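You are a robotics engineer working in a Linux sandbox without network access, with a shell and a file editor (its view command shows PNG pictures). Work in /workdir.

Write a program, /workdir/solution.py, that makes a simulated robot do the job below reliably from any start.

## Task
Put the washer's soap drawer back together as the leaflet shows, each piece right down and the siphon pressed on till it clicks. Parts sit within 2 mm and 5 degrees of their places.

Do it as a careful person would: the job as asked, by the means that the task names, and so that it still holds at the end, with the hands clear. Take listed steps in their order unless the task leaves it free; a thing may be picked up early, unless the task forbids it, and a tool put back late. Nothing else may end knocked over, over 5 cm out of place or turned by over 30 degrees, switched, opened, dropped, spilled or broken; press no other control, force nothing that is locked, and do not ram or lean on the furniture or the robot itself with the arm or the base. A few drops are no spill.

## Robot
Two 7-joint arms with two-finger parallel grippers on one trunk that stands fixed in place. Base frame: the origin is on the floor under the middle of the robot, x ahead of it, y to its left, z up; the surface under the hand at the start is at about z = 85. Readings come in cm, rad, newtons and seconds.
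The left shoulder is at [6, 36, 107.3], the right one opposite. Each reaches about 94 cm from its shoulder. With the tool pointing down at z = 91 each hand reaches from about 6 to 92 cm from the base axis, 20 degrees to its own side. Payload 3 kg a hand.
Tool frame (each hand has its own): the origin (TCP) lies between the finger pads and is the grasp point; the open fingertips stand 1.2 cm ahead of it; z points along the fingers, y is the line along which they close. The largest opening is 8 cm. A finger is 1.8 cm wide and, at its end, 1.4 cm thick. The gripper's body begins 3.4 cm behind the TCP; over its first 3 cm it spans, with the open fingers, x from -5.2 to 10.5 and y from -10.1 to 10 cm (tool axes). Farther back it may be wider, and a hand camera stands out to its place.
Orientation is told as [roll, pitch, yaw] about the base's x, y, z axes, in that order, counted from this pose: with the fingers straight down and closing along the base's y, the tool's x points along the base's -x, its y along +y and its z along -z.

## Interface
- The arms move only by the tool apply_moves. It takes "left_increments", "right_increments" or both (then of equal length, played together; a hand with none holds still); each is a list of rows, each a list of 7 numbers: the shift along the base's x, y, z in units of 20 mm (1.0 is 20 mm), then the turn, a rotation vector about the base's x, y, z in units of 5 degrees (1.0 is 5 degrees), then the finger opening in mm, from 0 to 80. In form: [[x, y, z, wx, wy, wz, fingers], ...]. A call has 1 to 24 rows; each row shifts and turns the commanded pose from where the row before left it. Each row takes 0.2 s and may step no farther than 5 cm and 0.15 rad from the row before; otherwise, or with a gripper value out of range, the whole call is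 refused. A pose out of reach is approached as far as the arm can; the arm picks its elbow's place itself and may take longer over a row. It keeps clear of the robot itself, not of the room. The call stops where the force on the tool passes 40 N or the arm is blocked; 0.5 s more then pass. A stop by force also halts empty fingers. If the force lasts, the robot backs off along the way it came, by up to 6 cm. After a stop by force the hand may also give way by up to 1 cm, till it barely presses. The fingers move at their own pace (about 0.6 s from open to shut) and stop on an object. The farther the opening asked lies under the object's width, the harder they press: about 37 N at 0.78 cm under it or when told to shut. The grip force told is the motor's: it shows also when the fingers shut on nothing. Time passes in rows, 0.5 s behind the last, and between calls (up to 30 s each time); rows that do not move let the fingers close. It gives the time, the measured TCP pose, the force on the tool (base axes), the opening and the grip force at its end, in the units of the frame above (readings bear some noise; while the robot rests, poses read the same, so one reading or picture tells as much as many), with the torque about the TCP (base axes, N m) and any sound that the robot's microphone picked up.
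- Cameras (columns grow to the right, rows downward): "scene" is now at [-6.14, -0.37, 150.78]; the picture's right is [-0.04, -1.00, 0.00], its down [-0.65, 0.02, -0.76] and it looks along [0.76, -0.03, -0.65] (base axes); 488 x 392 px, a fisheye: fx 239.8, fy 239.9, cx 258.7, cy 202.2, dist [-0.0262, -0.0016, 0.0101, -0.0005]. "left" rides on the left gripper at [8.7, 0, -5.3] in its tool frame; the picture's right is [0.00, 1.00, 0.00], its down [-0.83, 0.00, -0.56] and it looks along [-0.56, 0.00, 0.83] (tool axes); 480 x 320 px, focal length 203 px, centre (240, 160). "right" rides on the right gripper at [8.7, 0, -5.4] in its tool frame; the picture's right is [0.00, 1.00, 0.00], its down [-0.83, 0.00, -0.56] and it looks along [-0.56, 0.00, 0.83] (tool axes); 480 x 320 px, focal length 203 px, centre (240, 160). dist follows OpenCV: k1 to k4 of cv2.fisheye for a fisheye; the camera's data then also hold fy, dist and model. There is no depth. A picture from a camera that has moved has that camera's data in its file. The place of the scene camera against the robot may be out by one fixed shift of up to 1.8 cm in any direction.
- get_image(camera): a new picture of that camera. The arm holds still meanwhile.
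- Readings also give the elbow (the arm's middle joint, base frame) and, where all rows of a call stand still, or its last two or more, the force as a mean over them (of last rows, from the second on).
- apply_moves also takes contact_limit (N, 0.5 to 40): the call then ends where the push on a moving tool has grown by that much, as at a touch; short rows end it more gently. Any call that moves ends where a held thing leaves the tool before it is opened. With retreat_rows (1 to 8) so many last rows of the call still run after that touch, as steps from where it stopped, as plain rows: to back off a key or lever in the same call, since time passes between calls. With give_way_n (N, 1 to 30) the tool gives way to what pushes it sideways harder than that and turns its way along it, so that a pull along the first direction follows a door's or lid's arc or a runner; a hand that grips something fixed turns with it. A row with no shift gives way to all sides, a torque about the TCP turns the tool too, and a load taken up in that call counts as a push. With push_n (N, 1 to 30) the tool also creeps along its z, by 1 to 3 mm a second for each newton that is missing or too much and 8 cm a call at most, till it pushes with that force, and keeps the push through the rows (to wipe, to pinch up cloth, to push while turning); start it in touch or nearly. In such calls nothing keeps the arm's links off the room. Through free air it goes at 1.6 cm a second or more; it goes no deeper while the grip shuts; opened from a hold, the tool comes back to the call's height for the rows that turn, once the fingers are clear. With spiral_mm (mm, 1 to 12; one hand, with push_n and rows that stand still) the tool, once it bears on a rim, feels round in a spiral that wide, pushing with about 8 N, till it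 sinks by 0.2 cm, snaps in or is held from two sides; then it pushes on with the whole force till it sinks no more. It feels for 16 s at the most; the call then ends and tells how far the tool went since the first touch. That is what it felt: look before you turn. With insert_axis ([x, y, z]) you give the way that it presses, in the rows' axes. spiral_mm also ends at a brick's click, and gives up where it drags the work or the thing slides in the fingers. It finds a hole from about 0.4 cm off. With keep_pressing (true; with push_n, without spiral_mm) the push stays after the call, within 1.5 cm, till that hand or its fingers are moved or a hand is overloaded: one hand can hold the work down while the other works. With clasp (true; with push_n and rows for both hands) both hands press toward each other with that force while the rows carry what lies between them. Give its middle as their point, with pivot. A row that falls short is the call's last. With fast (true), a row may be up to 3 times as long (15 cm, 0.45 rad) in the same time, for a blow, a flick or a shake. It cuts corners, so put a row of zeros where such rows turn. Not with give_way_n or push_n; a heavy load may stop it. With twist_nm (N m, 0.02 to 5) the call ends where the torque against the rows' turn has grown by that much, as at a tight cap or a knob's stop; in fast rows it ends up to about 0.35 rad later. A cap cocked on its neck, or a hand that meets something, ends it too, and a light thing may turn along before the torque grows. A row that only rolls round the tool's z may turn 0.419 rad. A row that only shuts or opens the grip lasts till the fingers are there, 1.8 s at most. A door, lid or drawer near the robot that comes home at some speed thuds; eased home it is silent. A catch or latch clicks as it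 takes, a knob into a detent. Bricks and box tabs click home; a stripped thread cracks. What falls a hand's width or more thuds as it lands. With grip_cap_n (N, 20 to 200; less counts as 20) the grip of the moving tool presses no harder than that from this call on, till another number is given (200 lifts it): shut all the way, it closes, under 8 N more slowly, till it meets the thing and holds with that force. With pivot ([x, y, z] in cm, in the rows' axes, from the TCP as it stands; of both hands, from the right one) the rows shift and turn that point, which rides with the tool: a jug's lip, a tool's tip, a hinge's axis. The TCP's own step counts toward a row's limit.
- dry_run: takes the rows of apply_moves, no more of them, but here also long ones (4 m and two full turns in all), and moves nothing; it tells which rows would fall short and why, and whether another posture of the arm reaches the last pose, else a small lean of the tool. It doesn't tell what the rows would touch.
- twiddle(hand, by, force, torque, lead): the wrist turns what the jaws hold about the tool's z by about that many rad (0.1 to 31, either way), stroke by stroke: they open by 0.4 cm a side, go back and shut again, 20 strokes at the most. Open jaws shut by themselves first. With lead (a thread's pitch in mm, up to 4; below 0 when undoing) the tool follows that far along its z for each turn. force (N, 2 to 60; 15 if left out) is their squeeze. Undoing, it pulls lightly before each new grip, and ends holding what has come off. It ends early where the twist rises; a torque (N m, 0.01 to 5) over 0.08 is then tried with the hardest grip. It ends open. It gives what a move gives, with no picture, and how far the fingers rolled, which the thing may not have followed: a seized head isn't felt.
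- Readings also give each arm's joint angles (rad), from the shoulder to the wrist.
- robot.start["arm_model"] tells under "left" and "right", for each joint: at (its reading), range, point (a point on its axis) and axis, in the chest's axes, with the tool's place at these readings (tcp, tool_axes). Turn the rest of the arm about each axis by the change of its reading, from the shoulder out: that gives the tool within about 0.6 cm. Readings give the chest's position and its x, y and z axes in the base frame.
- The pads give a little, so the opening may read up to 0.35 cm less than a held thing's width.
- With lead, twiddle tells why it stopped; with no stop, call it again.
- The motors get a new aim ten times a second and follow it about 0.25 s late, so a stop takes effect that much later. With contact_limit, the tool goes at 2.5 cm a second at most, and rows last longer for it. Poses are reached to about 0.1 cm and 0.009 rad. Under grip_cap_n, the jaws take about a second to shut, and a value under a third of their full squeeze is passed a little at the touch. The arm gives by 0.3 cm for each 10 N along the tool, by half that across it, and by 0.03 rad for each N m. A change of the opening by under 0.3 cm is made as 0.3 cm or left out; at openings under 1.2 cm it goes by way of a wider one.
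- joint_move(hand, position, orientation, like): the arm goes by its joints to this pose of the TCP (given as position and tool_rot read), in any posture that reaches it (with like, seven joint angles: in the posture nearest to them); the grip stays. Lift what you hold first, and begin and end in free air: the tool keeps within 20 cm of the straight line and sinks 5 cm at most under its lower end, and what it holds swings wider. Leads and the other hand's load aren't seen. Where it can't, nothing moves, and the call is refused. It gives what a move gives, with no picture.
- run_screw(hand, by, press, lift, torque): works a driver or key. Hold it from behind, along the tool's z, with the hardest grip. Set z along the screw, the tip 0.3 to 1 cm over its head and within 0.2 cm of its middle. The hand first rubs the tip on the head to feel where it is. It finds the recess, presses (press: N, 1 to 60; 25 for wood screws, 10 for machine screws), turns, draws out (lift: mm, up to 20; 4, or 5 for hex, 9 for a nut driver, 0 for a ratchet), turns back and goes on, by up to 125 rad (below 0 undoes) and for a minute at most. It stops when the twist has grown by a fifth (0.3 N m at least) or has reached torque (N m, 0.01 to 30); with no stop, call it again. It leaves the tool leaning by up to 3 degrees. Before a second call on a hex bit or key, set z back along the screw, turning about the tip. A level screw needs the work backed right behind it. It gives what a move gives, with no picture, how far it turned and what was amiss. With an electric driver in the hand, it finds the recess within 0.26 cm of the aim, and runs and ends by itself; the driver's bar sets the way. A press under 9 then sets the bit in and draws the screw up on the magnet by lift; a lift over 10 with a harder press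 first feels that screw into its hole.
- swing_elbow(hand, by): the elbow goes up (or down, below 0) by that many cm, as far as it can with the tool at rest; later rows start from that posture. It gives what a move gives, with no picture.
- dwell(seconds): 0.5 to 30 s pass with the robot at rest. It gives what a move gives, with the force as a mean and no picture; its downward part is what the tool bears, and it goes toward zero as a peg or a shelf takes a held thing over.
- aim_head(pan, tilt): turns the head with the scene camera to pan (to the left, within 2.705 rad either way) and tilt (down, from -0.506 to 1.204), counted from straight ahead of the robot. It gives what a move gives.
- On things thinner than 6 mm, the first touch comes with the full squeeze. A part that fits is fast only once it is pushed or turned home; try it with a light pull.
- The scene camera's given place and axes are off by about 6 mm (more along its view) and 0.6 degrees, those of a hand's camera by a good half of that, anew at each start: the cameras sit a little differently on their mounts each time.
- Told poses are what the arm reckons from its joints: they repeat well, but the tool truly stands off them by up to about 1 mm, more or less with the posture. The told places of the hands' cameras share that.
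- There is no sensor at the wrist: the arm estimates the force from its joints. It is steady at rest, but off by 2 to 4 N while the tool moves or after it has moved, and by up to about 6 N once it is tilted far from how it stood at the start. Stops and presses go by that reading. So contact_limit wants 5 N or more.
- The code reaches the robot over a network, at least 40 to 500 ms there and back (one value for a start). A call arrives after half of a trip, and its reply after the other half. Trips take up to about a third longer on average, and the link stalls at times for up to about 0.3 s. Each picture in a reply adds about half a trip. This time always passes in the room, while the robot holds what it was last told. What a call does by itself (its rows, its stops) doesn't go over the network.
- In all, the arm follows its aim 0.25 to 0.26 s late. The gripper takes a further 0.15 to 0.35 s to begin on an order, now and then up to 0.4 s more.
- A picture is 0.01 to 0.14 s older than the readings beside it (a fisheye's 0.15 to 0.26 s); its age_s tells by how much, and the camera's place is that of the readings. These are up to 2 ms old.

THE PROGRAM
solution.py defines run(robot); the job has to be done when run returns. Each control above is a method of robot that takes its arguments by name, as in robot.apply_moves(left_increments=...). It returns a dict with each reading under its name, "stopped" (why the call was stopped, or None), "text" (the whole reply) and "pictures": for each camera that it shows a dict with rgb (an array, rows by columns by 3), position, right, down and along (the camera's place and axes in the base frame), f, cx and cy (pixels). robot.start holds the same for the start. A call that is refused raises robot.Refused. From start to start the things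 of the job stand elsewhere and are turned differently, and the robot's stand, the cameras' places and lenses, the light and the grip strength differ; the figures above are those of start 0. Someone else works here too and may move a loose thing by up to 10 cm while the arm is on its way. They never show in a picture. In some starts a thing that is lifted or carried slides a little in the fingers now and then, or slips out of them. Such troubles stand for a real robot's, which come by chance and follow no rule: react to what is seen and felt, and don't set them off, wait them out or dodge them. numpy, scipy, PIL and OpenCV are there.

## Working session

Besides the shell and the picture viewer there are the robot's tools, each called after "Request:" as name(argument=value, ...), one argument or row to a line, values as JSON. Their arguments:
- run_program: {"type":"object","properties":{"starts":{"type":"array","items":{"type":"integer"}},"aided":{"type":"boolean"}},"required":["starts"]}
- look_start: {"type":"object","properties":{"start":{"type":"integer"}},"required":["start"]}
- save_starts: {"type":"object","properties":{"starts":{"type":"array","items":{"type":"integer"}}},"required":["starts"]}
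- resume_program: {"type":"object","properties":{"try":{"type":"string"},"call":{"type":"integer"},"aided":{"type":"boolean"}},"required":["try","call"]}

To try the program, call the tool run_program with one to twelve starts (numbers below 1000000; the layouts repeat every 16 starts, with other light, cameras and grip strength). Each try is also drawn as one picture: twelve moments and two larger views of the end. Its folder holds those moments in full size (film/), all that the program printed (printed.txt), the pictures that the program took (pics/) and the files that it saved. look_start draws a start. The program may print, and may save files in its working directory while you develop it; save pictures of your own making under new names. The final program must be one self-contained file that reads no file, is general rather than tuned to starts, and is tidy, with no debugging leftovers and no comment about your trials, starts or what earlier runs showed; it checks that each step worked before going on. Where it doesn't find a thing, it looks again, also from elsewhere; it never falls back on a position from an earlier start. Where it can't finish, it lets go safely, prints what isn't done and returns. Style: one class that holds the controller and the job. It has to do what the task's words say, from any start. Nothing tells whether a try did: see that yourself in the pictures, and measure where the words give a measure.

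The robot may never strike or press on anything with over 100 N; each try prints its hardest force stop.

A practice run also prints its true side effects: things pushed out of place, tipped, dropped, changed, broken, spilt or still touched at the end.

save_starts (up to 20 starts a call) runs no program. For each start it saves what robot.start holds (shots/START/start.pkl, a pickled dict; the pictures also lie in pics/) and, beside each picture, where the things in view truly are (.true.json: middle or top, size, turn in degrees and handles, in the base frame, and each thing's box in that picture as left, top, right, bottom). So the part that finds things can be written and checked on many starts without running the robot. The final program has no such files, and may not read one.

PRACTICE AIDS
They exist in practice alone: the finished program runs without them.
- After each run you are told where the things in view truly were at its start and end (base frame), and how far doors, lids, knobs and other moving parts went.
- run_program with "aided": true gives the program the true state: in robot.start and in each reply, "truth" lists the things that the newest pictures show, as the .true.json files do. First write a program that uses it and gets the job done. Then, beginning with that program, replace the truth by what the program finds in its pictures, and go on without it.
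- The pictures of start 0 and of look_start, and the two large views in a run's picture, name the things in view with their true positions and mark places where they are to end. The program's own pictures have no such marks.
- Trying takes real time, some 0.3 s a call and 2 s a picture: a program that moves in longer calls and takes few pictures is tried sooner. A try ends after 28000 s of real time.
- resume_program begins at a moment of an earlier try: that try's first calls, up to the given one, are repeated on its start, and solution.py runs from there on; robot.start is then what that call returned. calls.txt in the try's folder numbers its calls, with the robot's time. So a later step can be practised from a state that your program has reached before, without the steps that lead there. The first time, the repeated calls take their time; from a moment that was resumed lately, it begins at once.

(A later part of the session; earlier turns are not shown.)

Request:
run_program(
  starts=[100,101,102,103,104,105,106,107,108,109],
  aided=false,
)

```text
start 100: the program ran to its end; ended at 603 s after 330 calls; force stops 0; side effects: none; picture: runs/020_start100/film.png
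truly, at the start (base frame, cm): liquid gate middle [60.3, 6.5, 89.4], turned -90.0 degrees; drawer divider middle [68.8, 6.5, 89.4], turned -90.0 degrees; softener cover middle [64.7, -35.1, 87.3], turned -104.0 degrees; drawer front middle [54.7, 10.0, 89.4], turned -86.0 degrees; softener siphon middle [73.6, -24.4, 87.0], turned 134.0 degrees; leaflet middle [81.7, 5.0, 99.7], turned -90.0 degrees; button press lever middle [89.3, -25.1, 114.2], turned to -0.0 degrees (shut 0.0, open 45.0); soap drawer shell middle [65.5, -10.2, 88.6], turned -90.0 degrees; laundry brush middle [61.0, 28.0, 87.1], turned -80.0 degrees; drawer kit board middle [65.5, -9.0, 86.2], turned -90.0 degrees; press ram middle [90.0, -22.0, 99.8], slid to -0.0 (shut 0.0, open 5.2); printer switch middle [91.3, 38.0, 96.5], turned to -0.0 degrees (shut 0.0, open 50.0); laundry soap bar middle [61.0, 45.0, 86.7], turned -75.0 degrees; ultrasonic timer middle [85.7, -46.5, 89.6], turned to 0.0 degrees (shut 0.0, open 270.0); button blank middle [61.0, -58.0, 85.9], turned -90.0 degrees; belt buckle middle [65.5, -59.0, 85.7], turned -90.0 degrees
truly, at the end (base frame, cm): liquid gate middle [63.3, -13.8, 89.8], turned 90.0 degrees; drawer divider middle [68.6, -10.2, 89.8], turned -90.0 degrees; softener cover middle [68.6, -15.5, 91.7], turned -90.0 degrees; drawer front middle [65.7, 0.3, 89.8], turned -90.0 degrees; softener siphon middle [68.6, -17.5, 90.1], turned 168.0 degrees; laundry brush middle [61.0, 28.0, 87.1], turned -80.0 degrees; button blank middle [61.0, -58.0, 85.9], turned -90.0 degrees; laundry soap bar middle [61.0, 45.0, 86.7], turned -75.0 degrees; button blank middle [61.0, -62.0, 85.9], turned -90.0 degrees; button tray middle [63.0, -62.0, 86.2], turned -90.0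 degrees; button blank middle [61.0, -66.0, 85.9], turned -90.0 degrees; belt buckle middle [65.5, -59.0, 85.7], turned -90.0 degrees; belt buckle middle [65.5, -65.0, 85.7], turned -90.0 degrees; ink pad middle [61.5, -78.0, 85.8], turned -90.0 degrees; plastic jug middle [63.0, 60.9, 91.3], turned 90.0 degrees; ultrasonic timer middle [85.7, -46.5, 89.6], turned to 0.0 degrees (shut 0.0, open 270.0)
truly, parts that move: button press lever turns from 0 (shut) to 45 (open) degrees: -0 at the start, -0 to -0 on the way, -0 at the end; press ram slides from 0 (shut) to 52 (open) mm: -0 at the start, -0 to -0 on the way, -0 at the end; printer switch turns from 0 (shut) to 50 (open) degrees: -0 at the start, -0 to -0 on the way, -0 at the end; ultrasonic timer turns from 0 (shut) to 270 (open) degrees: 0 at the start, 0 to 0 on the way, 0 at the end; laundry scale tare button slides from 0 (shut) to 2 (open) mm: -0 at the start, -0 to -0 on the way, -0 at the end; till key 3 slides from 0 (shut) to 3 (open) mm: -0 at the start, -0 to -0 on the way, -0 at the end; sealer arm turns from -28 (shut) to 0 (open) degrees: -28 at the start, -28 to -28 on the way, -28 at the end
The drawer is back together.

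start 101: the program ran to its end; ended at 555 s after 316 calls; force stops 0; side effects: none; picture: runs/020_start101/film.png
truly, at the start (base frame, cm): liquid gate middle [60.3, 21.5, 89.4], turned -90.0 degrees; drawer divider middle [68.8, 21.5, 89.4], turned -90.0 degrees; softener cover middle [64.3, -22.2, 87.3], turned -75.0 degrees; drawer front middle [60.0, 28.4, 89.6], turned -104.0 degrees; softener siphon middle [67.7, -9.4, 87.0], turned 64.0 degrees; laundry brush middle [61.0, 43.0, 87.1], turned -80.0 degrees; leaflet middle [81.7, 20.0, 99.7], turned -90.0 degrees; button press lever middle [89.3, -10.1, 114.2], turned to -0.0 degrees (shut 0.0, open 45.0); button blank middle [61.0, -43.0, 85.9], turned -90.0 degrees; soap drawer shell middle [65.5, 4.8, 88.6], turned -90.0 degrees; belt buckle middle [65.5, -44.0, 85.7], turned -90.0 degrees; print key middle [91.0, 47.0, 95.7], slid to -0.0 (shut 0.0, open 0.3); button blank middle [61.0, -47.0, 85.9], turned -90.0 degrees; drawer kit board middle [65.5, 6.0, 86.2], turned -90.0 degrees; press ram middle [90.0, -7.0, 99.8], slid to -0.0 (shut 0.0, open 5.2); button tray middle [63.0, -47.0, 86.2], turned -90.0 degrees
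truly, at the end (base frame, cm): liquid gate middle [63.1, 1.3, 89.8], turned -90.0 degrees; drawer divider middle [68.6, 4.7, 89.8], turned -90.0 degrees; softener cover middle [68.6, -0.4, 91.7], turned -90.0 degrees; drawer front middle [65.6, 15.2, 89.8], turned -90.0 degrees; softener siphon middle [68.5, -2.5, 90.1], turned -180.0 degrees; laundry brush middle [61.0, 43.0, 87.1], turned -80.0 degrees; button blank middle [61.0, -43.0, 85.9], turned -90.0 degrees; laundry soap bar middle [61.0, 60.0, 86.7], turned -75.0 degrees; button blank middle [61.0, -47.0, 85.9], turned -90.0 degrees; button tray middle [63.0, -47.0, 86.2], turned -90.0 degrees; button blank middle [61.0, -51.0, 85.9], turned -90.0 degrees; belt buckle middle [65.5, -44.0, 85.7], turned -90.0 degrees; belt buckle middle [65.5, -50.0, 85.7], turned -90.0 degrees; ink pad middle [61.5, -63.0, 85.8], turned -90.0 degrees; plastic jug middle [63.0, 75.9, 91.3], turned 90.0 degrees; ultrasonic timer middle [85.7, -31.5, 89.6], turned to 0.0 degrees (shut 0.0, open 270.0)
truly, parts that move: button press lever turns from 0 (shut) to 45 (open) degrees: -0 at the start, -0 to -0 on the way, -0 at the end; print key slides from 0 (shut) to 3 (open) mm: -0 at the start, -0 to -0 on the way, -0 at the end; press ram slides from 0 (shut) to 52 (open) mm: -0 at the start, -0 to -0 on the way, -0 at the end; laundry scale tare button slides from 0 (shut) to 2 (open) mm: -0 at the start, -0 to -0 on the way, -0 at the end; ultrasonic timer turns from 0 (shut) to 270 (open) degrees: 0 at the start, 0 to 0 on the way, 0 at the end; till key 2 slides from 0 (shut) to 3 (open) mm: -0 at the start, -0 to -0 on the way, -0 at the end; sealer arm turns from -28 (shut) to 0 (open) degrees: -28 at the start, -28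 to -28 on the way, -28 at the end; printer switch turns from 0 (shut) to 50 (open) degrees: -0 at the start, -0 to -0 on the way, -0 at the end
The drawer is back together.

start 102: the program ran to its end; ended at 836 s after 441 calls; force stops 0; side effects: none; picture: runs/020_start102/film.png
truly, at the start (base frame, cm): liquid gate middle [65.3, 11.5, 89.4], turned -90.0 degrees; drawer divider middle [73.8, 11.5, 89.4], turned -90.0 degrees; softener cover middle [68.2, -31.3, 87.3], turned -23.0 degrees; drawer front middle [75.7, 21.7, 89.6], turned 170.0 degrees; softener siphon middle [85.5, -17.4, 85.9], turned -129.0 degrees; laundry brush middle [66.0, 33.0, 87.1], turned -80.0 degrees; button press lever middle [94.3, -20.1, 114.2], turned to -0.0 degrees (shut 0.0, open 45.0); leaflet middle [86.7, 10.0, 99.7], turned -90.0 degrees; laundry soap bar middle [66.0, 50.0, 86.7], turned -75.0 degrees; button blank middle [66.0, -53.0, 85.9], turned -90.0 degrees; soap drawer shell middle [70.5, -5.2, 88.6], turned -90.0 degrees; press ram middle [95.0, -17.0, 99.8], slid to -0.0 (shut 0.0, open 5.2); belt buckle middle [70.5, -54.0, 85.7], turned -90.0 degrees; button blank middle [66.0, -57.0, 85.9], turned -90.0 degrees; print key middle [96.0, 37.0, 95.7], slid to -0.0 (shut 0.0, open 0.3); ultrasonic timer middle [90.7, -41.5, 89.6], turned to 0.0 degrees (shut 0.0, open 270.0)
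truly, at the end (base frame, cm): liquid gate middle [67.9, -8.9, 89.8], turned -89.0 degrees; drawer divider middle [73.2, -5.4, 89.8], turned -90.0 degrees; softener cover middle [73.3, -10.5, 91.7], turned -90.0 degrees; drawer front middle [70.1, 5.2, 89.8], turned -90.0 degrees; softener siphon middle [73.3, -12.6, 90.1], turned -113.0 degrees; laundry brush middle [66.0, 33.0, 87.1], turned -80.0 degrees; button blank middle [66.0, -53.0, 85.9], turned -90.0 degrees; laundry soap bar middle [66.0, 50.0, 86.7], turned -75.0 degrees; button blank middle [66.0, -57.0, 85.9], turned -90.0 degrees; button tray middle [68.0, -57.0, 86.2], turned -90.0 degrees; button blank middle [66.0, -61.0, 85.9], turned -90.0 degrees; belt buckle middle [70.5, -54.0, 85.7], turned -90.0 degrees; belt buckle middle [70.5, -60.0, 85.7], turned -90.0 degrees; ink pad middle [66.5, -73.0, 85.8], turned -90.0 degrees; plastic jug middle [68.0, 65.9, 91.3], turned 90.0 degrees
truly, parts that move: button press lever turns from 0 (shut) to 45 (open) degrees: -0 at the start, -0 to -0 on the way, -0 at the end; press ram slides from 0 (shut) to 52 (open) mm: -0 at the start, -0 to -0 on the way, -0 at the end; print key slides from 0 (shut) to 3 (open) mm: -0 at the start, -0 to -0 on the way, -0 at the end; ultrasonic timer turns from 0 (shut) to 270 (open) degrees: 0 at the start, 0 to 0 on the way, 0 at the end; laundry scale tare button slides from 0 (shut) to 2 (open) mm: -0 at the start, -0 to -0 on the way, -0 at the end; sealer arm turns from -28 (shut) to 0 (open) degrees: -28 at the start, -28 to -28 on the way, -28 at the end; printer switch turns from 0 (shut) to 50 (open) degrees: -0 at the start, -0 to -0 on the way, -0 at the end; till key 1 slides from 0 (shut) to 3 (open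) mm: -0 at the start, -0 to -0 on the way, -0 at the end
Setback: the front does not sit in its place.
The drawer is back together.

start 103: the program ran to its end; ended at 837 s after 443 calls; force stops 0; side effects: none; picture: runs/020_start103/film.png
truly, at the start (base frame, cm): liquid gate middle [65.3, 16.5, 89.4], turned -90.0 degrees; drawer divider middle [73.8, 16.5, 89.4], turned -90.0 degrees; softener cover middle [72.5, -20.5, 87.3], turned 12.0 degrees; drawer front middle [64.1, 23.8, 89.6], turned 124.0 degrees; softener siphon middle [82.1, -19.3, 86.4], turned 116.0 degrees; button press lever middle [94.3, -15.1, 114.2], turned to -0.0 degrees (shut 0.0, open 45.0); laundry brush middle [66.0, 38.0, 87.1], turned -80.0 degrees; soap drawer shell middle [70.5, -0.2, 88.6], turned -90.0 degrees; press ram middle [95.0, -12.0, 99.8], slid to -0.0 (shut 0.0, open 5.2); drawer kit board middle [70.5, 1.0, 86.2], turned -90.0 degrees; ultrasonic timer middle [90.7, -36.5, 89.6], turned to 0.0 degrees (shut 0.0, open 270.0); laundry soap bar middle [66.0, 55.0, 86.7], turned -75.0 degrees; leaflet middle [86.7, 15.0, 99.7], turned -90.0 degrees; button blank middle [66.0, -48.0, 85.9], turned -90.0 degrees; belt buckle middle [70.5, -49.0, 85.7], turned -90.0 degrees
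truly, at the end (base frame, cm): liquid gate middle [68.1, -3.8, 89.8], turned -89.0 degrees; drawer divider middle [73.4, -0.2, 89.8], turned -89.0 degrees; softener cover middle [73.4, -5.3, 91.7], turned -89.0 degrees; drawer front middle [70.3, 10.3, 89.8], turned -89.0 degrees; softener siphon middle [73.5, -7.4, 90.1], turned 14.0 degrees; laundry brush middle [66.0, 38.0, 87.1], turned -80.0 degrees; button blank middle [66.0, -48.0, 85.9], turned -90.0 degrees; laundry soap bar middle [66.0, 55.0, 86.7], turned -75.0 degrees; button blank middle [66.0, -52.0, 85.9], turned -90.0 degrees; button tray middle [68.0, -52.0, 86.2], turned -90.0 degrees; button blank middle [66.0, -56.0, 85.9], turned -90.0 degrees; belt buckle middle [70.5, -49.0, 85.7], turned -90.0 degrees; belt buckle middle [70.5, -55.0, 85.7], turned -90.0 degrees; ink pad middle [66.5, -68.0, 85.8], turned -90.0 degrees; plastic jug middle [68.0, 70.9, 91.3], turned 90.0 degrees
truly, parts that move: button press lever turns from 0 (shut) to 45 (open) degrees: -0 at the start, -0 to -0 on the way, -0 at the end; press ram slides from 0 (shut) to 52 (open) mm: -0 at the start, -0 to -0 on the way, -0 at the end; ultrasonic timer turns from 0 (shut) to 270 (open) degrees: 0 at the start, 0 to 0 on the way, 0 at the end; laundry scale tare button slides from 0 (shut) to 2 (open) mm: -0 at the start, -0 to -0 on the way, -0 at the end; till key 3 slides from 0 (shut) to 3 (open) mm: -0 at the start, -0 to -0 on the way, -0 at the end; sealer arm turns from -28 (shut) to 0 (open) degrees: -28 at the start, -28 to -28 on the way, -28 at the end; printer switch turns from 0 (shut) to 50 (open) degrees: -0 at the start, -0 to -0 on the way, -0 at the end; till drawer slides from 0 (shut) to 140 (open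) mm: 0 at the start, 0 to 0 on the way, 0 at the end
Setback: the siphon has slipped out of the fingers.
Setback: the cover has slipped out of the fingers.
The drawer is back together.

start 104: the program ran to its end; ended at 792 s after 424 calls; force stops 0; side effects: none; picture: runs/020_start104/film.png
truly, at the start (base frame, cm): liquid gate middle [65.3, 21.5, 89.4], turned -90.0 degrees; drawer divider middle [73.8, 21.5, 89.4], turned -90.0 degrees; softener cover middle [62.9, -12.3, 87.3], turned -108.0 degrees; drawer front middle [70.0, 29.0, 89.6], turned -64.0 degrees; softener siphon middle [79.5, -10.2, 87.0], turned 102.0 degrees; button press lever middle [94.3, -10.1, 114.2], turned to -0.0 degrees (shut 0.0, open 45.0); soap drawer shell middle [70.5, 4.8, 88.6], turned -90.0 degrees; drawer kit board middle [70.5, 6.0, 86.2], turned -90.0 degrees; press ram middle [95.0, -7.0, 99.8], slid to -0.0 (shut 0.0, open 5.2); laundry brush middle [66.0, 43.0, 87.1], turned -80.0 degrees; ultrasonic timer middle [90.7, -31.5, 89.6], turned to 0.0 degrees (shut 0.0, open 270.0); button blank middle [66.0, -43.0, 85.9], turned -90.0 degrees; leaflet middle [86.7, 20.0, 99.7], turned -90.0 degrees; belt buckle middle [70.5, -44.0, 85.7], turned -90.0 degrees
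truly, at the end (base frame, cm): liquid gate middle [68.3, 1.3, 89.8], turned -89.0 degrees; drawer divider middle [73.7, 4.8, 89.8], turned -90.0 degrees; softener cover middle [73.7, -0.3, 91.7], turned -90.0 degrees; drawer front middle [70.6, 15.3, 89.8], turned -90.0 degrees; softener siphon middle [73.7, -2.4, 90.1], turned -162.0 degrees; laundry brush middle [66.0, 43.0, 87.1], turned -80.0 degrees; button blank middle [66.0, -43.0, 85.9], turned -90.0 degrees; laundry soap bar middle [66.0, 60.0, 86.7], turned -75.0 degrees; button blank middle [66.0, -47.0, 85.9], turned -90.0 degrees; button tray middle [68.0, -47.0, 86.2], turned -90.0 degrees; button blank middle [66.0, -51.0, 85.9], turned -90.0 degrees; belt buckle middle [70.5, -44.0, 85.7], turned -90.0 degrees; belt buckle middle [70.5, -50.0, 85.7], turned -90.0 degrees; ink pad middle [66.5, -63.0, 85.8], turned -90.0 degrees; plastic jug middle [68.0, 75.9, 91.3], turned 90.0 degrees; paid stamp middle [66.0, -73.0, 88.9], turned -90.0 degrees
truly, parts that move: button press lever turns from 0 (shut) to 45 (open) degrees: -0 at the start, -0 to -0 on the way, -0 at the end; press ram slides from 0 (shut) to 52 (open) mm: -0 at the start, -0 to -0 on the way, -0 at the end; ultrasonic timer turns from 0 (shut) to 270 (open) degrees: 0 at the start, 0 to 0 on the way, 0 at the end; laundry scale tare button slides from 0 (shut) to 2 (open) mm: -0 at the start, -0 to -0 on the way, -0 at the end; till key 3 slides from 0 (shut) to 3 (open) mm: -0 at the start, -0 to -0 on the way, -0 at the end; sealer arm turns from -28 (shut) to 0 (open) degrees: -28 at the start, -28 to -28 on the way, -28 at the end; printer switch turns from 0 (shut) to 50 (open) degrees: -0 at the start, -0 to -0 on the way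, -0 at the end
Setback: the gate has slipped out of the fingers.
Setback: the gate has not gone home.
The drawer is back together.

start 105: the program ran to its end; ended at 670 s after 364 calls; force stops 0; side effects: none; picture: runs/020_start105/film.png
truly, at the start (base frame, cm): liquid gate middle [65.3, 16.5, 89.4], turned -90.0 degrees; drawer divider middle [73.8, 16.5, 89.4], turned -90.0 degrees; softener cover middle [80.6, -19.7, 87.2], turned 154.0 degrees; drawer front middle [66.5, 25.3, 89.6], turned -88.0 degrees; softener siphon middle [61.4, -20.3, 87.0], turned 110.0 degrees; leaflet middle [86.7, 15.0, 99.7], turned -90.0 degrees; laundry brush middle [66.0, 38.0, 87.1], turned -80.0 degrees; soap drawer shell middle [70.5, -0.2, 88.6], turned -90.0 degrees; drawer kit board middle [70.5, 1.0, 86.2], turned -90.0 degrees; laundry soap bar middle [66.0, 55.0, 86.7], turned -75.0 degrees; button press lever middle [94.3, -15.1, 114.2], turned to -0.0 degrees (shut 0.0, open 45.0)
truly, at the end (base frame, cm): liquid gate middle [68.2, -3.7, 89.8], turned -89.0 degrees; drawer divider middle [73.6, -0.2, 89.8], turned -89.0 degrees; softener cover middle [73.6, -5.4, 91.7], turned -90.0 degrees; drawer front middle [70.5, 10.3, 89.8], turned -90.0 degrees; softener siphon middle [73.6, -7.4, 90.1], turned -153.0 degrees; laundry brush middle [66.0, 38.0, 87.1], turned -80.0 degrees; button blank middle [66.0, -48.0, 85.9], turned -90.0 degrees; button blank middle [66.0, -52.0, 85.9], turned -90.0 degrees; laundry soap bar middle [66.0, 55.0, 86.7], turned -75.0 degrees; button tray middle [68.0, -52.0, 86.2], turned -90.0 degrees; button blank middle [66.0, -56.0, 85.9], turned -90.0 degrees; belt buckle middle [70.5,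 -49.0, 85.7], turned -90.0 degrees; belt buckle middle [70.5, -55.0, 85.7], turned -90.0 degrees; ink pad middle [66.5, -68.0, 85.8], turned -90.0 degrees; plastic jug middle [68.0, 70.9, 91.3], turned 90.0 degrees; paid stamp middle [66.0, -78.0, 88.9], turned -90.0 degrees
truly, parts that move: button press lever turns from 0 (shut) to 45 (open) degrees: -0 at the start, -0 to -0 on the way, -0 at the end; laundry scale tare button slides from 0 (shut) to 2 (open) mm: -0 at the start, -0 to -0 on the way, -0 at the end; press ram slides from 0 (shut) to 52 (open) mm: -0 at the start, -0 to -0 on the way, -0 at the end; ultrasonic timer turns from 0 (shut) to 270 (open) degrees: 0 at the start, 0 to 0 on the way, 0 at the end; till key 1 slides from 0 (shut) to 3 (open) mm: -0 at the start, -0 to -0 on the way, -0 at the end; sealer arm turns from -28 (shut) to 0 (open) degrees: -28 at the start, -28 to -28 on the way, -28 at the end; printer switch turns from 0 (shut) to 50 (open) degrees: -0 at the start, -0 to -0 on the way, -0 at the end; till key 7 slides from 0 (shut) to 3 (open) mm: -0 at the start, -0 to -0 on the way, -0 at the end
Setback: not where it was: cover.
The drawer is back together.

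start 106: the program ran to its end; ended at 663 s after 361 calls; force stops 0; side effects: none; picture: runs/020_start106/film.png
truly, at the start (base frame, cm): liquid gate middle [60.3, 21.5, 89.4], turned -90.0 degrees; drawer divider middle [68.8, 21.5, 89.4], turned -90.0 degrees; softener cover middle [57.0, -16.8, 87.3], turned -136.0 degrees; drawer front middle [62.6, 26.0, 89.6], turned 78.0 degrees; softener siphon middle [67.6, -16.4, 87.0], turned -171.0 degrees; button press lever middle [89.3, -10.1, 114.2], turned to -0.0 degrees (shut 0.0, open 45.0); press ram middle [90.0, -7.0, 99.8], slid to -0.0 (shut 0.0, open 5.2); ultrasonic timer middle [85.7, -31.5, 89.6], turned to 0.0 degrees (shut 0.0, open 270.0); soap drawer shell middle [65.5, 4.8, 88.6], turned -90.0 degrees; drawer kit board middle [65.5, 6.0, 86.2], turned -90.0 degrees; leaflet middle [81.7, 20.0, 99.7], turned -90.0 degrees; laundry brush middle [61.0, 43.0, 87.1], turned -80.0 degrees; button blank middle [61.0, -43.0, 85.9], turned -90.0 degrees; till key 1 middle [92.2, -43.8, 98.7], slid to -0.0 (shut 0.0, open 0.3); belt buckle middle [65.5, -44.0, 85.7], turned -90.0 degrees; till key 2 middle [92.2, -46.4, 98.7], slid to -0.0 (shut 0.0, open 0.3)
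truly, at the end (base frame, cm): liquid gate middle [63.2, 1.2, 89.8], turned -89.0 degrees; drawer divider middle [68.4, 4.8, 89.8], turned -89.0 degrees; softener cover middle [68.5, -0.5, 91.7], turned -90.0 degrees; drawer front middle [65.4, 15.2, 89.8], turned -89.0 degrees; softener siphon middle [68.5, -2.4, 90.1], turned -148.0 degrees; laundry brush middle [61.0, 43.0, 87.1], turned -80.0 degrees; button blank middle [61.0, -43.0, 85.9], turned -90.0 degrees; laundry soap bar middle [61.0, 60.0, 86.7], turned -75.0 degrees; button blank middle [61.0, -47.0, 85.9], turned -90.0 degrees; button tray middle [63.0, -47.0, 86.2], turned -90.0 degrees; button blank middle [61.0, -51.0, 85.9], turned -90.0 degrees; belt buckle middle [65.5, -44.0, 85.7], turned -90.0 degrees; belt buckle middle [65.5, -50.0, 85.7], turned -90.0 degrees; ink pad middle [61.5, -63.0, 85.8], turned -90.0 degrees; plastic jug middle [63.0, 75.9, 91.3], turned 90.0 degrees; ultrasonic timer middle [85.7, -31.5, 89.6], turned to 0.0 degrees (shut 0.0, open 270.0)
truly, parts that move: button press lever turns from 0 (shut) to 45 (open) degrees: -0 at the start, -0 to -0 on the way, -0 at the end; press ram slides from 0 (shut) to 52 (open) mm: -0 at the start, -0 to -0 on the way, -0 at the end; ultrasonic timer turns from 0 (shut) to 270 (open) degrees: 0 at the start, 0 to 0 on the way, 0 at the end; till key 1 slides from 0 (shut) to 3 (open) mm: -0 at the start, -0 to -0 on the way, -0 at the end; till key 2 slides from 0 (shut) to 3 (open) mm: -0 at the start, -0 to -0 on the way, -0 at the end; laundry scale tare button slides from 0 (shut) to 2 (open) mm: -0 at the start, -0 to -0 on the way, -0 at the end; sealer arm turns from -28 (shut) to 0 (open) degrees: -28 at the start,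 -28 to -28 on the way, -28 at the end
The drawer is back together.

start 107: the program ran to its end; ended at 763 s after 377 calls; force stops 0; side effects: none; picture: runs/020_start107/film.png
truly, at the start (base frame, cm): liquid gate middle [55.3, 16.5, 89.4], turned -90.0 degrees; drawer divider middle [63.8, 16.5, 89.4], turned -90.0 degrees; softener cover middle [54.7, -17.4, 87.3], turned 178.0 degrees; drawer front middle [60.7, 21.8, 89.6], turned -73.0 degrees; softener siphon middle [61.7, -25.1, 87.0], turned -149.0 degrees; button press lever middle [84.3, -15.1, 114.2], turned to -0.0 degrees (shut 0.0, open 45.0); leaflet middle [76.7, 15.0, 99.7], turned -90.0 degrees; laundry brush middle [56.0, 38.0, 87.1], turned -80.0 degrees; soap drawer shell middle [60.5, -0.2, 88.6], turned -90.0 degrees; press ram middle [85.0, -12.0, 99.8], slid to -0.0 (shut 0.0, open 5.2); drawer kit board middle [60.5, 1.0, 86.2], turned -90.0 degrees; ultrasonic timer middle [80.7, -36.5, 89.6], turned to 0.0 degrees (shut 0.0, open 270.0)
truly, at the end (base frame, cm): liquid gate middle [58.0, -3.7, 89.8], turned -89.0 degrees; drawer divider middle [63.4, -0.2, 89.8], turned -89.0 degrees; softener cover middle [63.5, -5.5, 91.7], turned -89.0 degrees; drawer front middle [60.2, 10.3, 89.8], turned -89.0 degrees; softener siphon middle [63.5, -7.4, 90.1], turned -147.0 degrees; laundry brush middle [56.0, 38.0, 87.1], turned -80.0 degrees; button blank middle [56.0, -48.0, 85.9], turned -90.0 degrees; laundry soap bar middle [56.0, 55.0, 86.7], turned -75.0 degrees; button blank middle [56.0, -52.0, 85.9], turned -90.0 degrees; button tray middle [58.0, -52.0, 86.2], turned -90.0 degrees; button blank middle [56.0, -56.0, 85.9], turned -90.0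 degrees; belt buckle middle [60.5, -49.0, 85.7], turned -90.0 degrees; belt buckle middle [60.5, -55.0, 85.7], turned -90.0 degrees; ink pad middle [56.5, -68.0, 85.8], turned -90.0 degrees; plastic jug middle [58.0, 70.9, 91.3], turned 90.0 degrees; ultrasonic timer middle [80.7, -36.5, 89.6], turned to 0.0 degrees (shut 0.0, open 270.0)
truly, parts that move: button press lever turns from 0 (shut) to 45 (open) degrees: -0 at the start, -0 to -0 on the way, -0 at the end; press ram slides from 0 (shut) to 52 (open) mm: -0 at the start, -0 to -0 on the way, -0 at the end; ultrasonic timer turns from 0 (shut) to 270 (open) degrees: 0 at the start, 0 to 0 on the way, 0 at the end; laundry scale tare button slides from 0 (shut) to 2 (open) mm: -0 at the start, -0 to -0 on the way, -0 at the end; till key 2 slides from 0 (shut) to 3 (open) mm: -0 at the start, -0 to -0 on the way, -0 at the end; sealer arm turns from -28 (shut) to 0 (open) degrees: -28 at the start, -28 to -28 on the way, -28 at the end; till drawer slides from 0 (shut) to 140 (open) mm: 0 at the start, 0 to 0 on the way, 0 at the end; till key 4 slides from 0 (shut) to 3 (open) mm: -0 at the start, -0 to -0 on the way, -0 at the end
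Setback: the front has not gone home.
The drawer is back together.

start 108: the program ran to its end; ended at 1137 s after 529 calls; force stops 0; side effects: none; picture: runs/020_start108/film.png
truly, at the start (base frame, cm): liquid gate middle [60.3, 11.5, 89.4], turned -90.0 degrees; drawer divider middle [68.8, 11.5, 89.4], turned -90.0 degrees; softener cover middle [62.3, -30.1, 87.3], turned 41.0 degrees; drawer front middle [65.4, 8.4, 89.6], turned -94.0 degrees; softener siphon middle [71.5, -18.6, 87.0], turned -130.0 degrees; laundry brush middle [61.0, 33.0, 87.1], turned -80.0 degrees; button press lever middle [89.3, -20.1, 114.2], turned to -0.0 degrees (shut 0.0, open 45.0); leaflet middle [81.7, 10.0, 99.7], turned -90.0 degrees; button blank middle [61.0, -53.0, 85.9], turned -90.0 degrees; soap drawer shell middle [65.5, -5.2, 88.6], turned -90.0 degrees; belt buckle middle [65.5, -54.0, 85.7], turned -90.0 degrees; button blank middle [61.0, -57.0, 85.9], turned -90.0 degrees; laundry soap bar middle [61.0, 50.0, 86.7], turned -75.0 degrees; drawer kit board middle [65.5, -4.0, 86.2], turned -90.0 degrees; button tray middle [63.0, -57.0, 86.2], turned -90.0 degrees
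truly, at the end (base frame, cm): liquid gate middle [63.3, -8.4, 89.8], turned 91.0 degrees; drawer divider middle [68.6, -4.9, 89.8], turned -89.0 degrees; softener cover middle [68.6, -10.0, 91.7], turned -89.0 degrees; drawer front middle [65.5, 5.6, 89.8], turned -89.0 degrees; softener siphon middle [68.7, -12.1, 90.1], turned -29.0 degrees; laundry brush middle [61.0, 33.0, 87.1], turned -80.0 degrees; button blank middle [61.0, -53.0, 85.9], turned -90.0 degrees; button blank middle [61.0, -57.0, 85.9], turned -90.0 degrees; button tray middle [63.0, -57.0, 86.2], turned -90.0 degrees; button blank middle [61.0, -61.0, 85.9], turned -90.0 degrees; laundry soap bar middle [61.0, 50.0, 86.7], turned -75.0 degrees; belt buckle middle [65.5, -54.0, 85.7], turned -90.0 degrees; belt buckle middle [65.5, -60.0, 85.7], turned -90.0 degrees; ink pad middle [61.5, -73.0, 85.8], turned -90.0 degrees; plastic jug middle [63.0, 65.9, 91.3], turned 90.0 degrees; paid stamp middle [61.0, -83.0, 88.9], turned -90.0 degrees
truly, parts that move: button press lever turns from 0 (shut) to 45 (open) degrees: -0 at the start, -0 to -0 on the way, -0 at the end; laundry scale tare button slides from 0 (shut) to 2 (open) mm: -0 at the start, -0 to -0 on the way, -0 at the end; press ram slides from 0 (shut) to 52 (open) mm: -0 at the start, -0 to -0 on the way, -0 at the end; ultrasonic timer turns from 0 (shut) to 270 (open) degrees: 0 at the start, 0 to 0 on the way, 0 at the end; till key 7 slides from 0 (shut) to 3 (open) mm: -0 at the start, -0 to -0 on the way, -0 at the end; sealer arm turns from -28 (shut) to 0 (open) degrees: -28 at the start, -28 to -28 on the way, -28 at the end; till drawer slides from 0 (shut) to 140 (open) mm: 0 at the start, 0 to 0 on the way, 0 at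 the end; print key slides from 0 (shut) to 3 (open) mm: -0 at the start, -0 to -0 on the way, -0 at the end
Setback: there is no way to take the divider.
Setback: the front has slipped out of the fingers.
The drawer is back together.

start 109: the program ran to its end; ended at 662 s after 368 calls; force stops 0; side effects: none; picture: runs/020_start109/film.png
truly, at the start (base frame, cm): liquid gate middle [60.3, 11.5, 89.4], turned -90.0 degrees; drawer divider middle [68.8, 11.5, 89.4], turned -90.0 degrees; softener cover middle [58.2, -26.2, 87.3], turned 95.0 degrees; drawer front middle [69.3, 23.5, 89.6], turned 6.0 degrees; softener siphon middle [74.6, -14.2, 87.0], turned -18.0 degrees; laundry brush middle [61.0, 33.0, 87.1], turned -80.0 degrees; soap drawer shell middle [65.5, -5.2, 88.6], turned -90.0 degrees; button blank middle [61.0, -53.0, 85.9], turned -90.0 degrees; button press lever middle [89.3, -20.1, 114.2], turned to -0.0 degrees (shut 0.0, open 45.0); drawer kit board middle [65.5, -4.0, 86.2], turned -90.0 degrees; belt buckle middle [65.5, -54.0, 85.7], turned -90.0 degrees; leaflet middle [81.7, 10.0, 99.7], turned -90.0 degrees; laundry soap bar middle [61.0, 50.0, 86.7], turned -75.0 degrees; button blank middle [61.0, -57.0, 85.9], turned -90.0 degrees; button tray middle [63.0, -57.0, 86.2], turned -90.0 degrees; press ram middle [90.0, -17.0, 99.8], slid to -0.0 (shut 0.0, open 5.2)
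truly, at the end (base frame, cm): liquid gate middle [63.2, -8.8, 89.8], turned -90.0 degrees; drawer divider middle [68.5, -5.3, 89.8], turned -90.0 degrees; softener cover middle [68.6, -10.4, 91.7], turned -89.0 degrees; drawer front middle [65.6, 5.2, 89.8], turned -90.0 degrees; softener siphon middle [68.5, -12.5, 90.1], turned -160.0 degrees; laundry brush middle [61.0, 33.0, 87.1], turned -80.0 degrees; button blank middle [61.0, -53.0, 85.9], turned -90.0 degrees; laundry soap bar middle [61.0, 50.0, 86.7], turned -75.0 degrees; button blank middle [61.0, -57.0, 85.9], turned -90.0 degrees; button tray middle [63.0, -57.0, 86.2], turned -90.0 degrees; button blank middle [61.0, -61.0, 85.9], turned -90.0 degrees; belt buckle middle [65.5, -54.0, 85.7], turned -90.0 degrees; belt buckle middle [65.5, -60.0, 85.7], turned -90.0 degrees; ink pad middle [61.5, -73.0, 85.8], turned -90.0 degrees; plastic jug middle [63.0, 65.9, 91.3], turned 90.0 degrees; ultrasonic timer middle [85.7, -41.5, 89.6], turned to 0.0 degrees (shut 0.0, open 270.0)
truly, parts that move: button press lever turns from 0 (shut) to 45 (open) degrees: -0 at the start, -0 to -0 on the way, -0 at the end; press ram slides from 0 (shut) to 52 (open) mm: -0 at the start, -0 to -0 on the way, -0 at the end; ultrasonic timer turns from 0 (shut) to 270 (open) degrees: 0 at the start, 0 to 0 on the way, 0 at the end; laundry scale tare button slides from 0 (shut) to 2 (open) mm: -0 at the start, -0 to -0 on the way, -0 at the end; sealer arm turns from -28 (shut) to 0 (open) degrees: -28 at the start, -28 to -28 on the way, -28 at the end; printer switch turns from 0 (shut) to 50 (open) degrees: -0 at the start, -0 to -0 on the way, -0 at the end
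Setback: the gate has slipped out of the fingers.
The drawer is back together.
```

View /workdir/runs/020_start102/film.png

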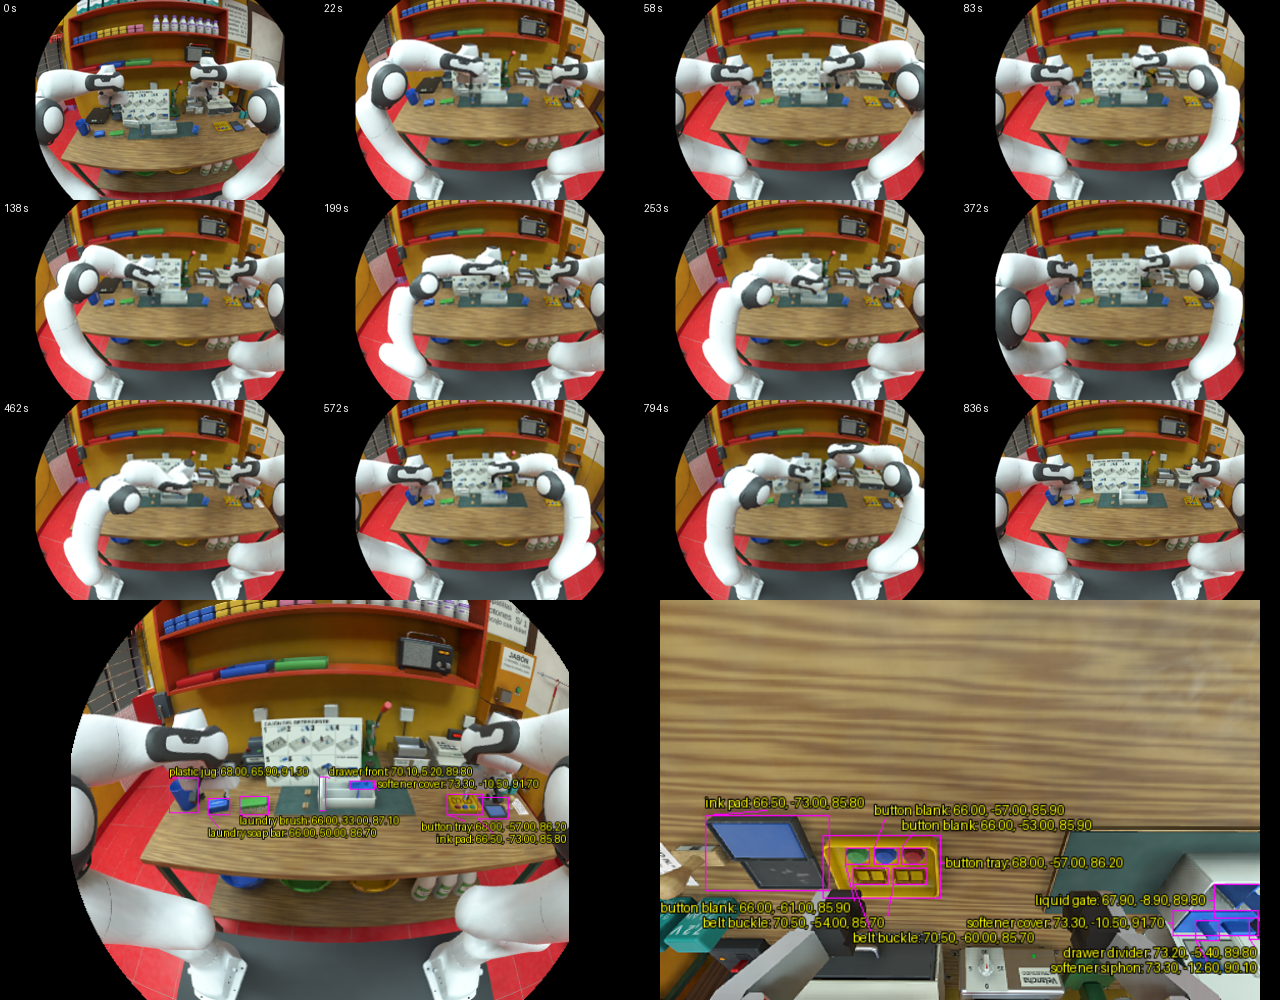

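```bash
cd /workdir && cp solution.py good_020.py && cp -r src src_v020; ls runs/020_start102 runs/020_start102/film | head -40; tail -5 runs/020_start102/calls.txt | cut -c1-200
```

```text
runs/020_start102:
calls.txt
film
film.png
pics
printed.txt
solution.py

runs/020_start102/film:
00_0s.png
01_22s.png
02_58s.png
03_83s.png
04_138s.png
05_199s.png
06_253s.png
07_372s.png
08_462s.png
09_572s.png
10_794s.png
11_836s.png
437 824.3 s apply_moves
438 824.4 s get_image
439 826.0 s dry_run
440 831.4 s apply_moves
441 836.2 s apply_moves
```

```bash
cd /workdir && cat > t15.py <<'E'
import glob,cv2,numpy as np,sys
ims=[]
for d in sorted(glob.glob(f'runs/{sys.argv[1]}_start*')):
    f=sorted(glob.glob(d+'/pics/*.png'),key=lambda f:int(f.split('/')[-1].split('_')[0]))[-3]
    im=cv2.imread(f)[::-1,::-1][40:280,100:380]; im=cv2.resize(im,None,fx=1.3,fy=1.3,interpolation=cv2.INTER_CUBIC)
    cv2.putText(im,d.split('start')[1],(4,16),0,.6,(0,255,255),2); ims.append(im)
while len(ims)%4: ims.append(np.zeros_like(ims[0]))
cv2.imwrite('v/a.png',np.vstack([np.hstack(ims[i:i+4]) for i in range(0,len(ims),4)]))
E
python3 t15.py 020
```

```text
(no output)
```

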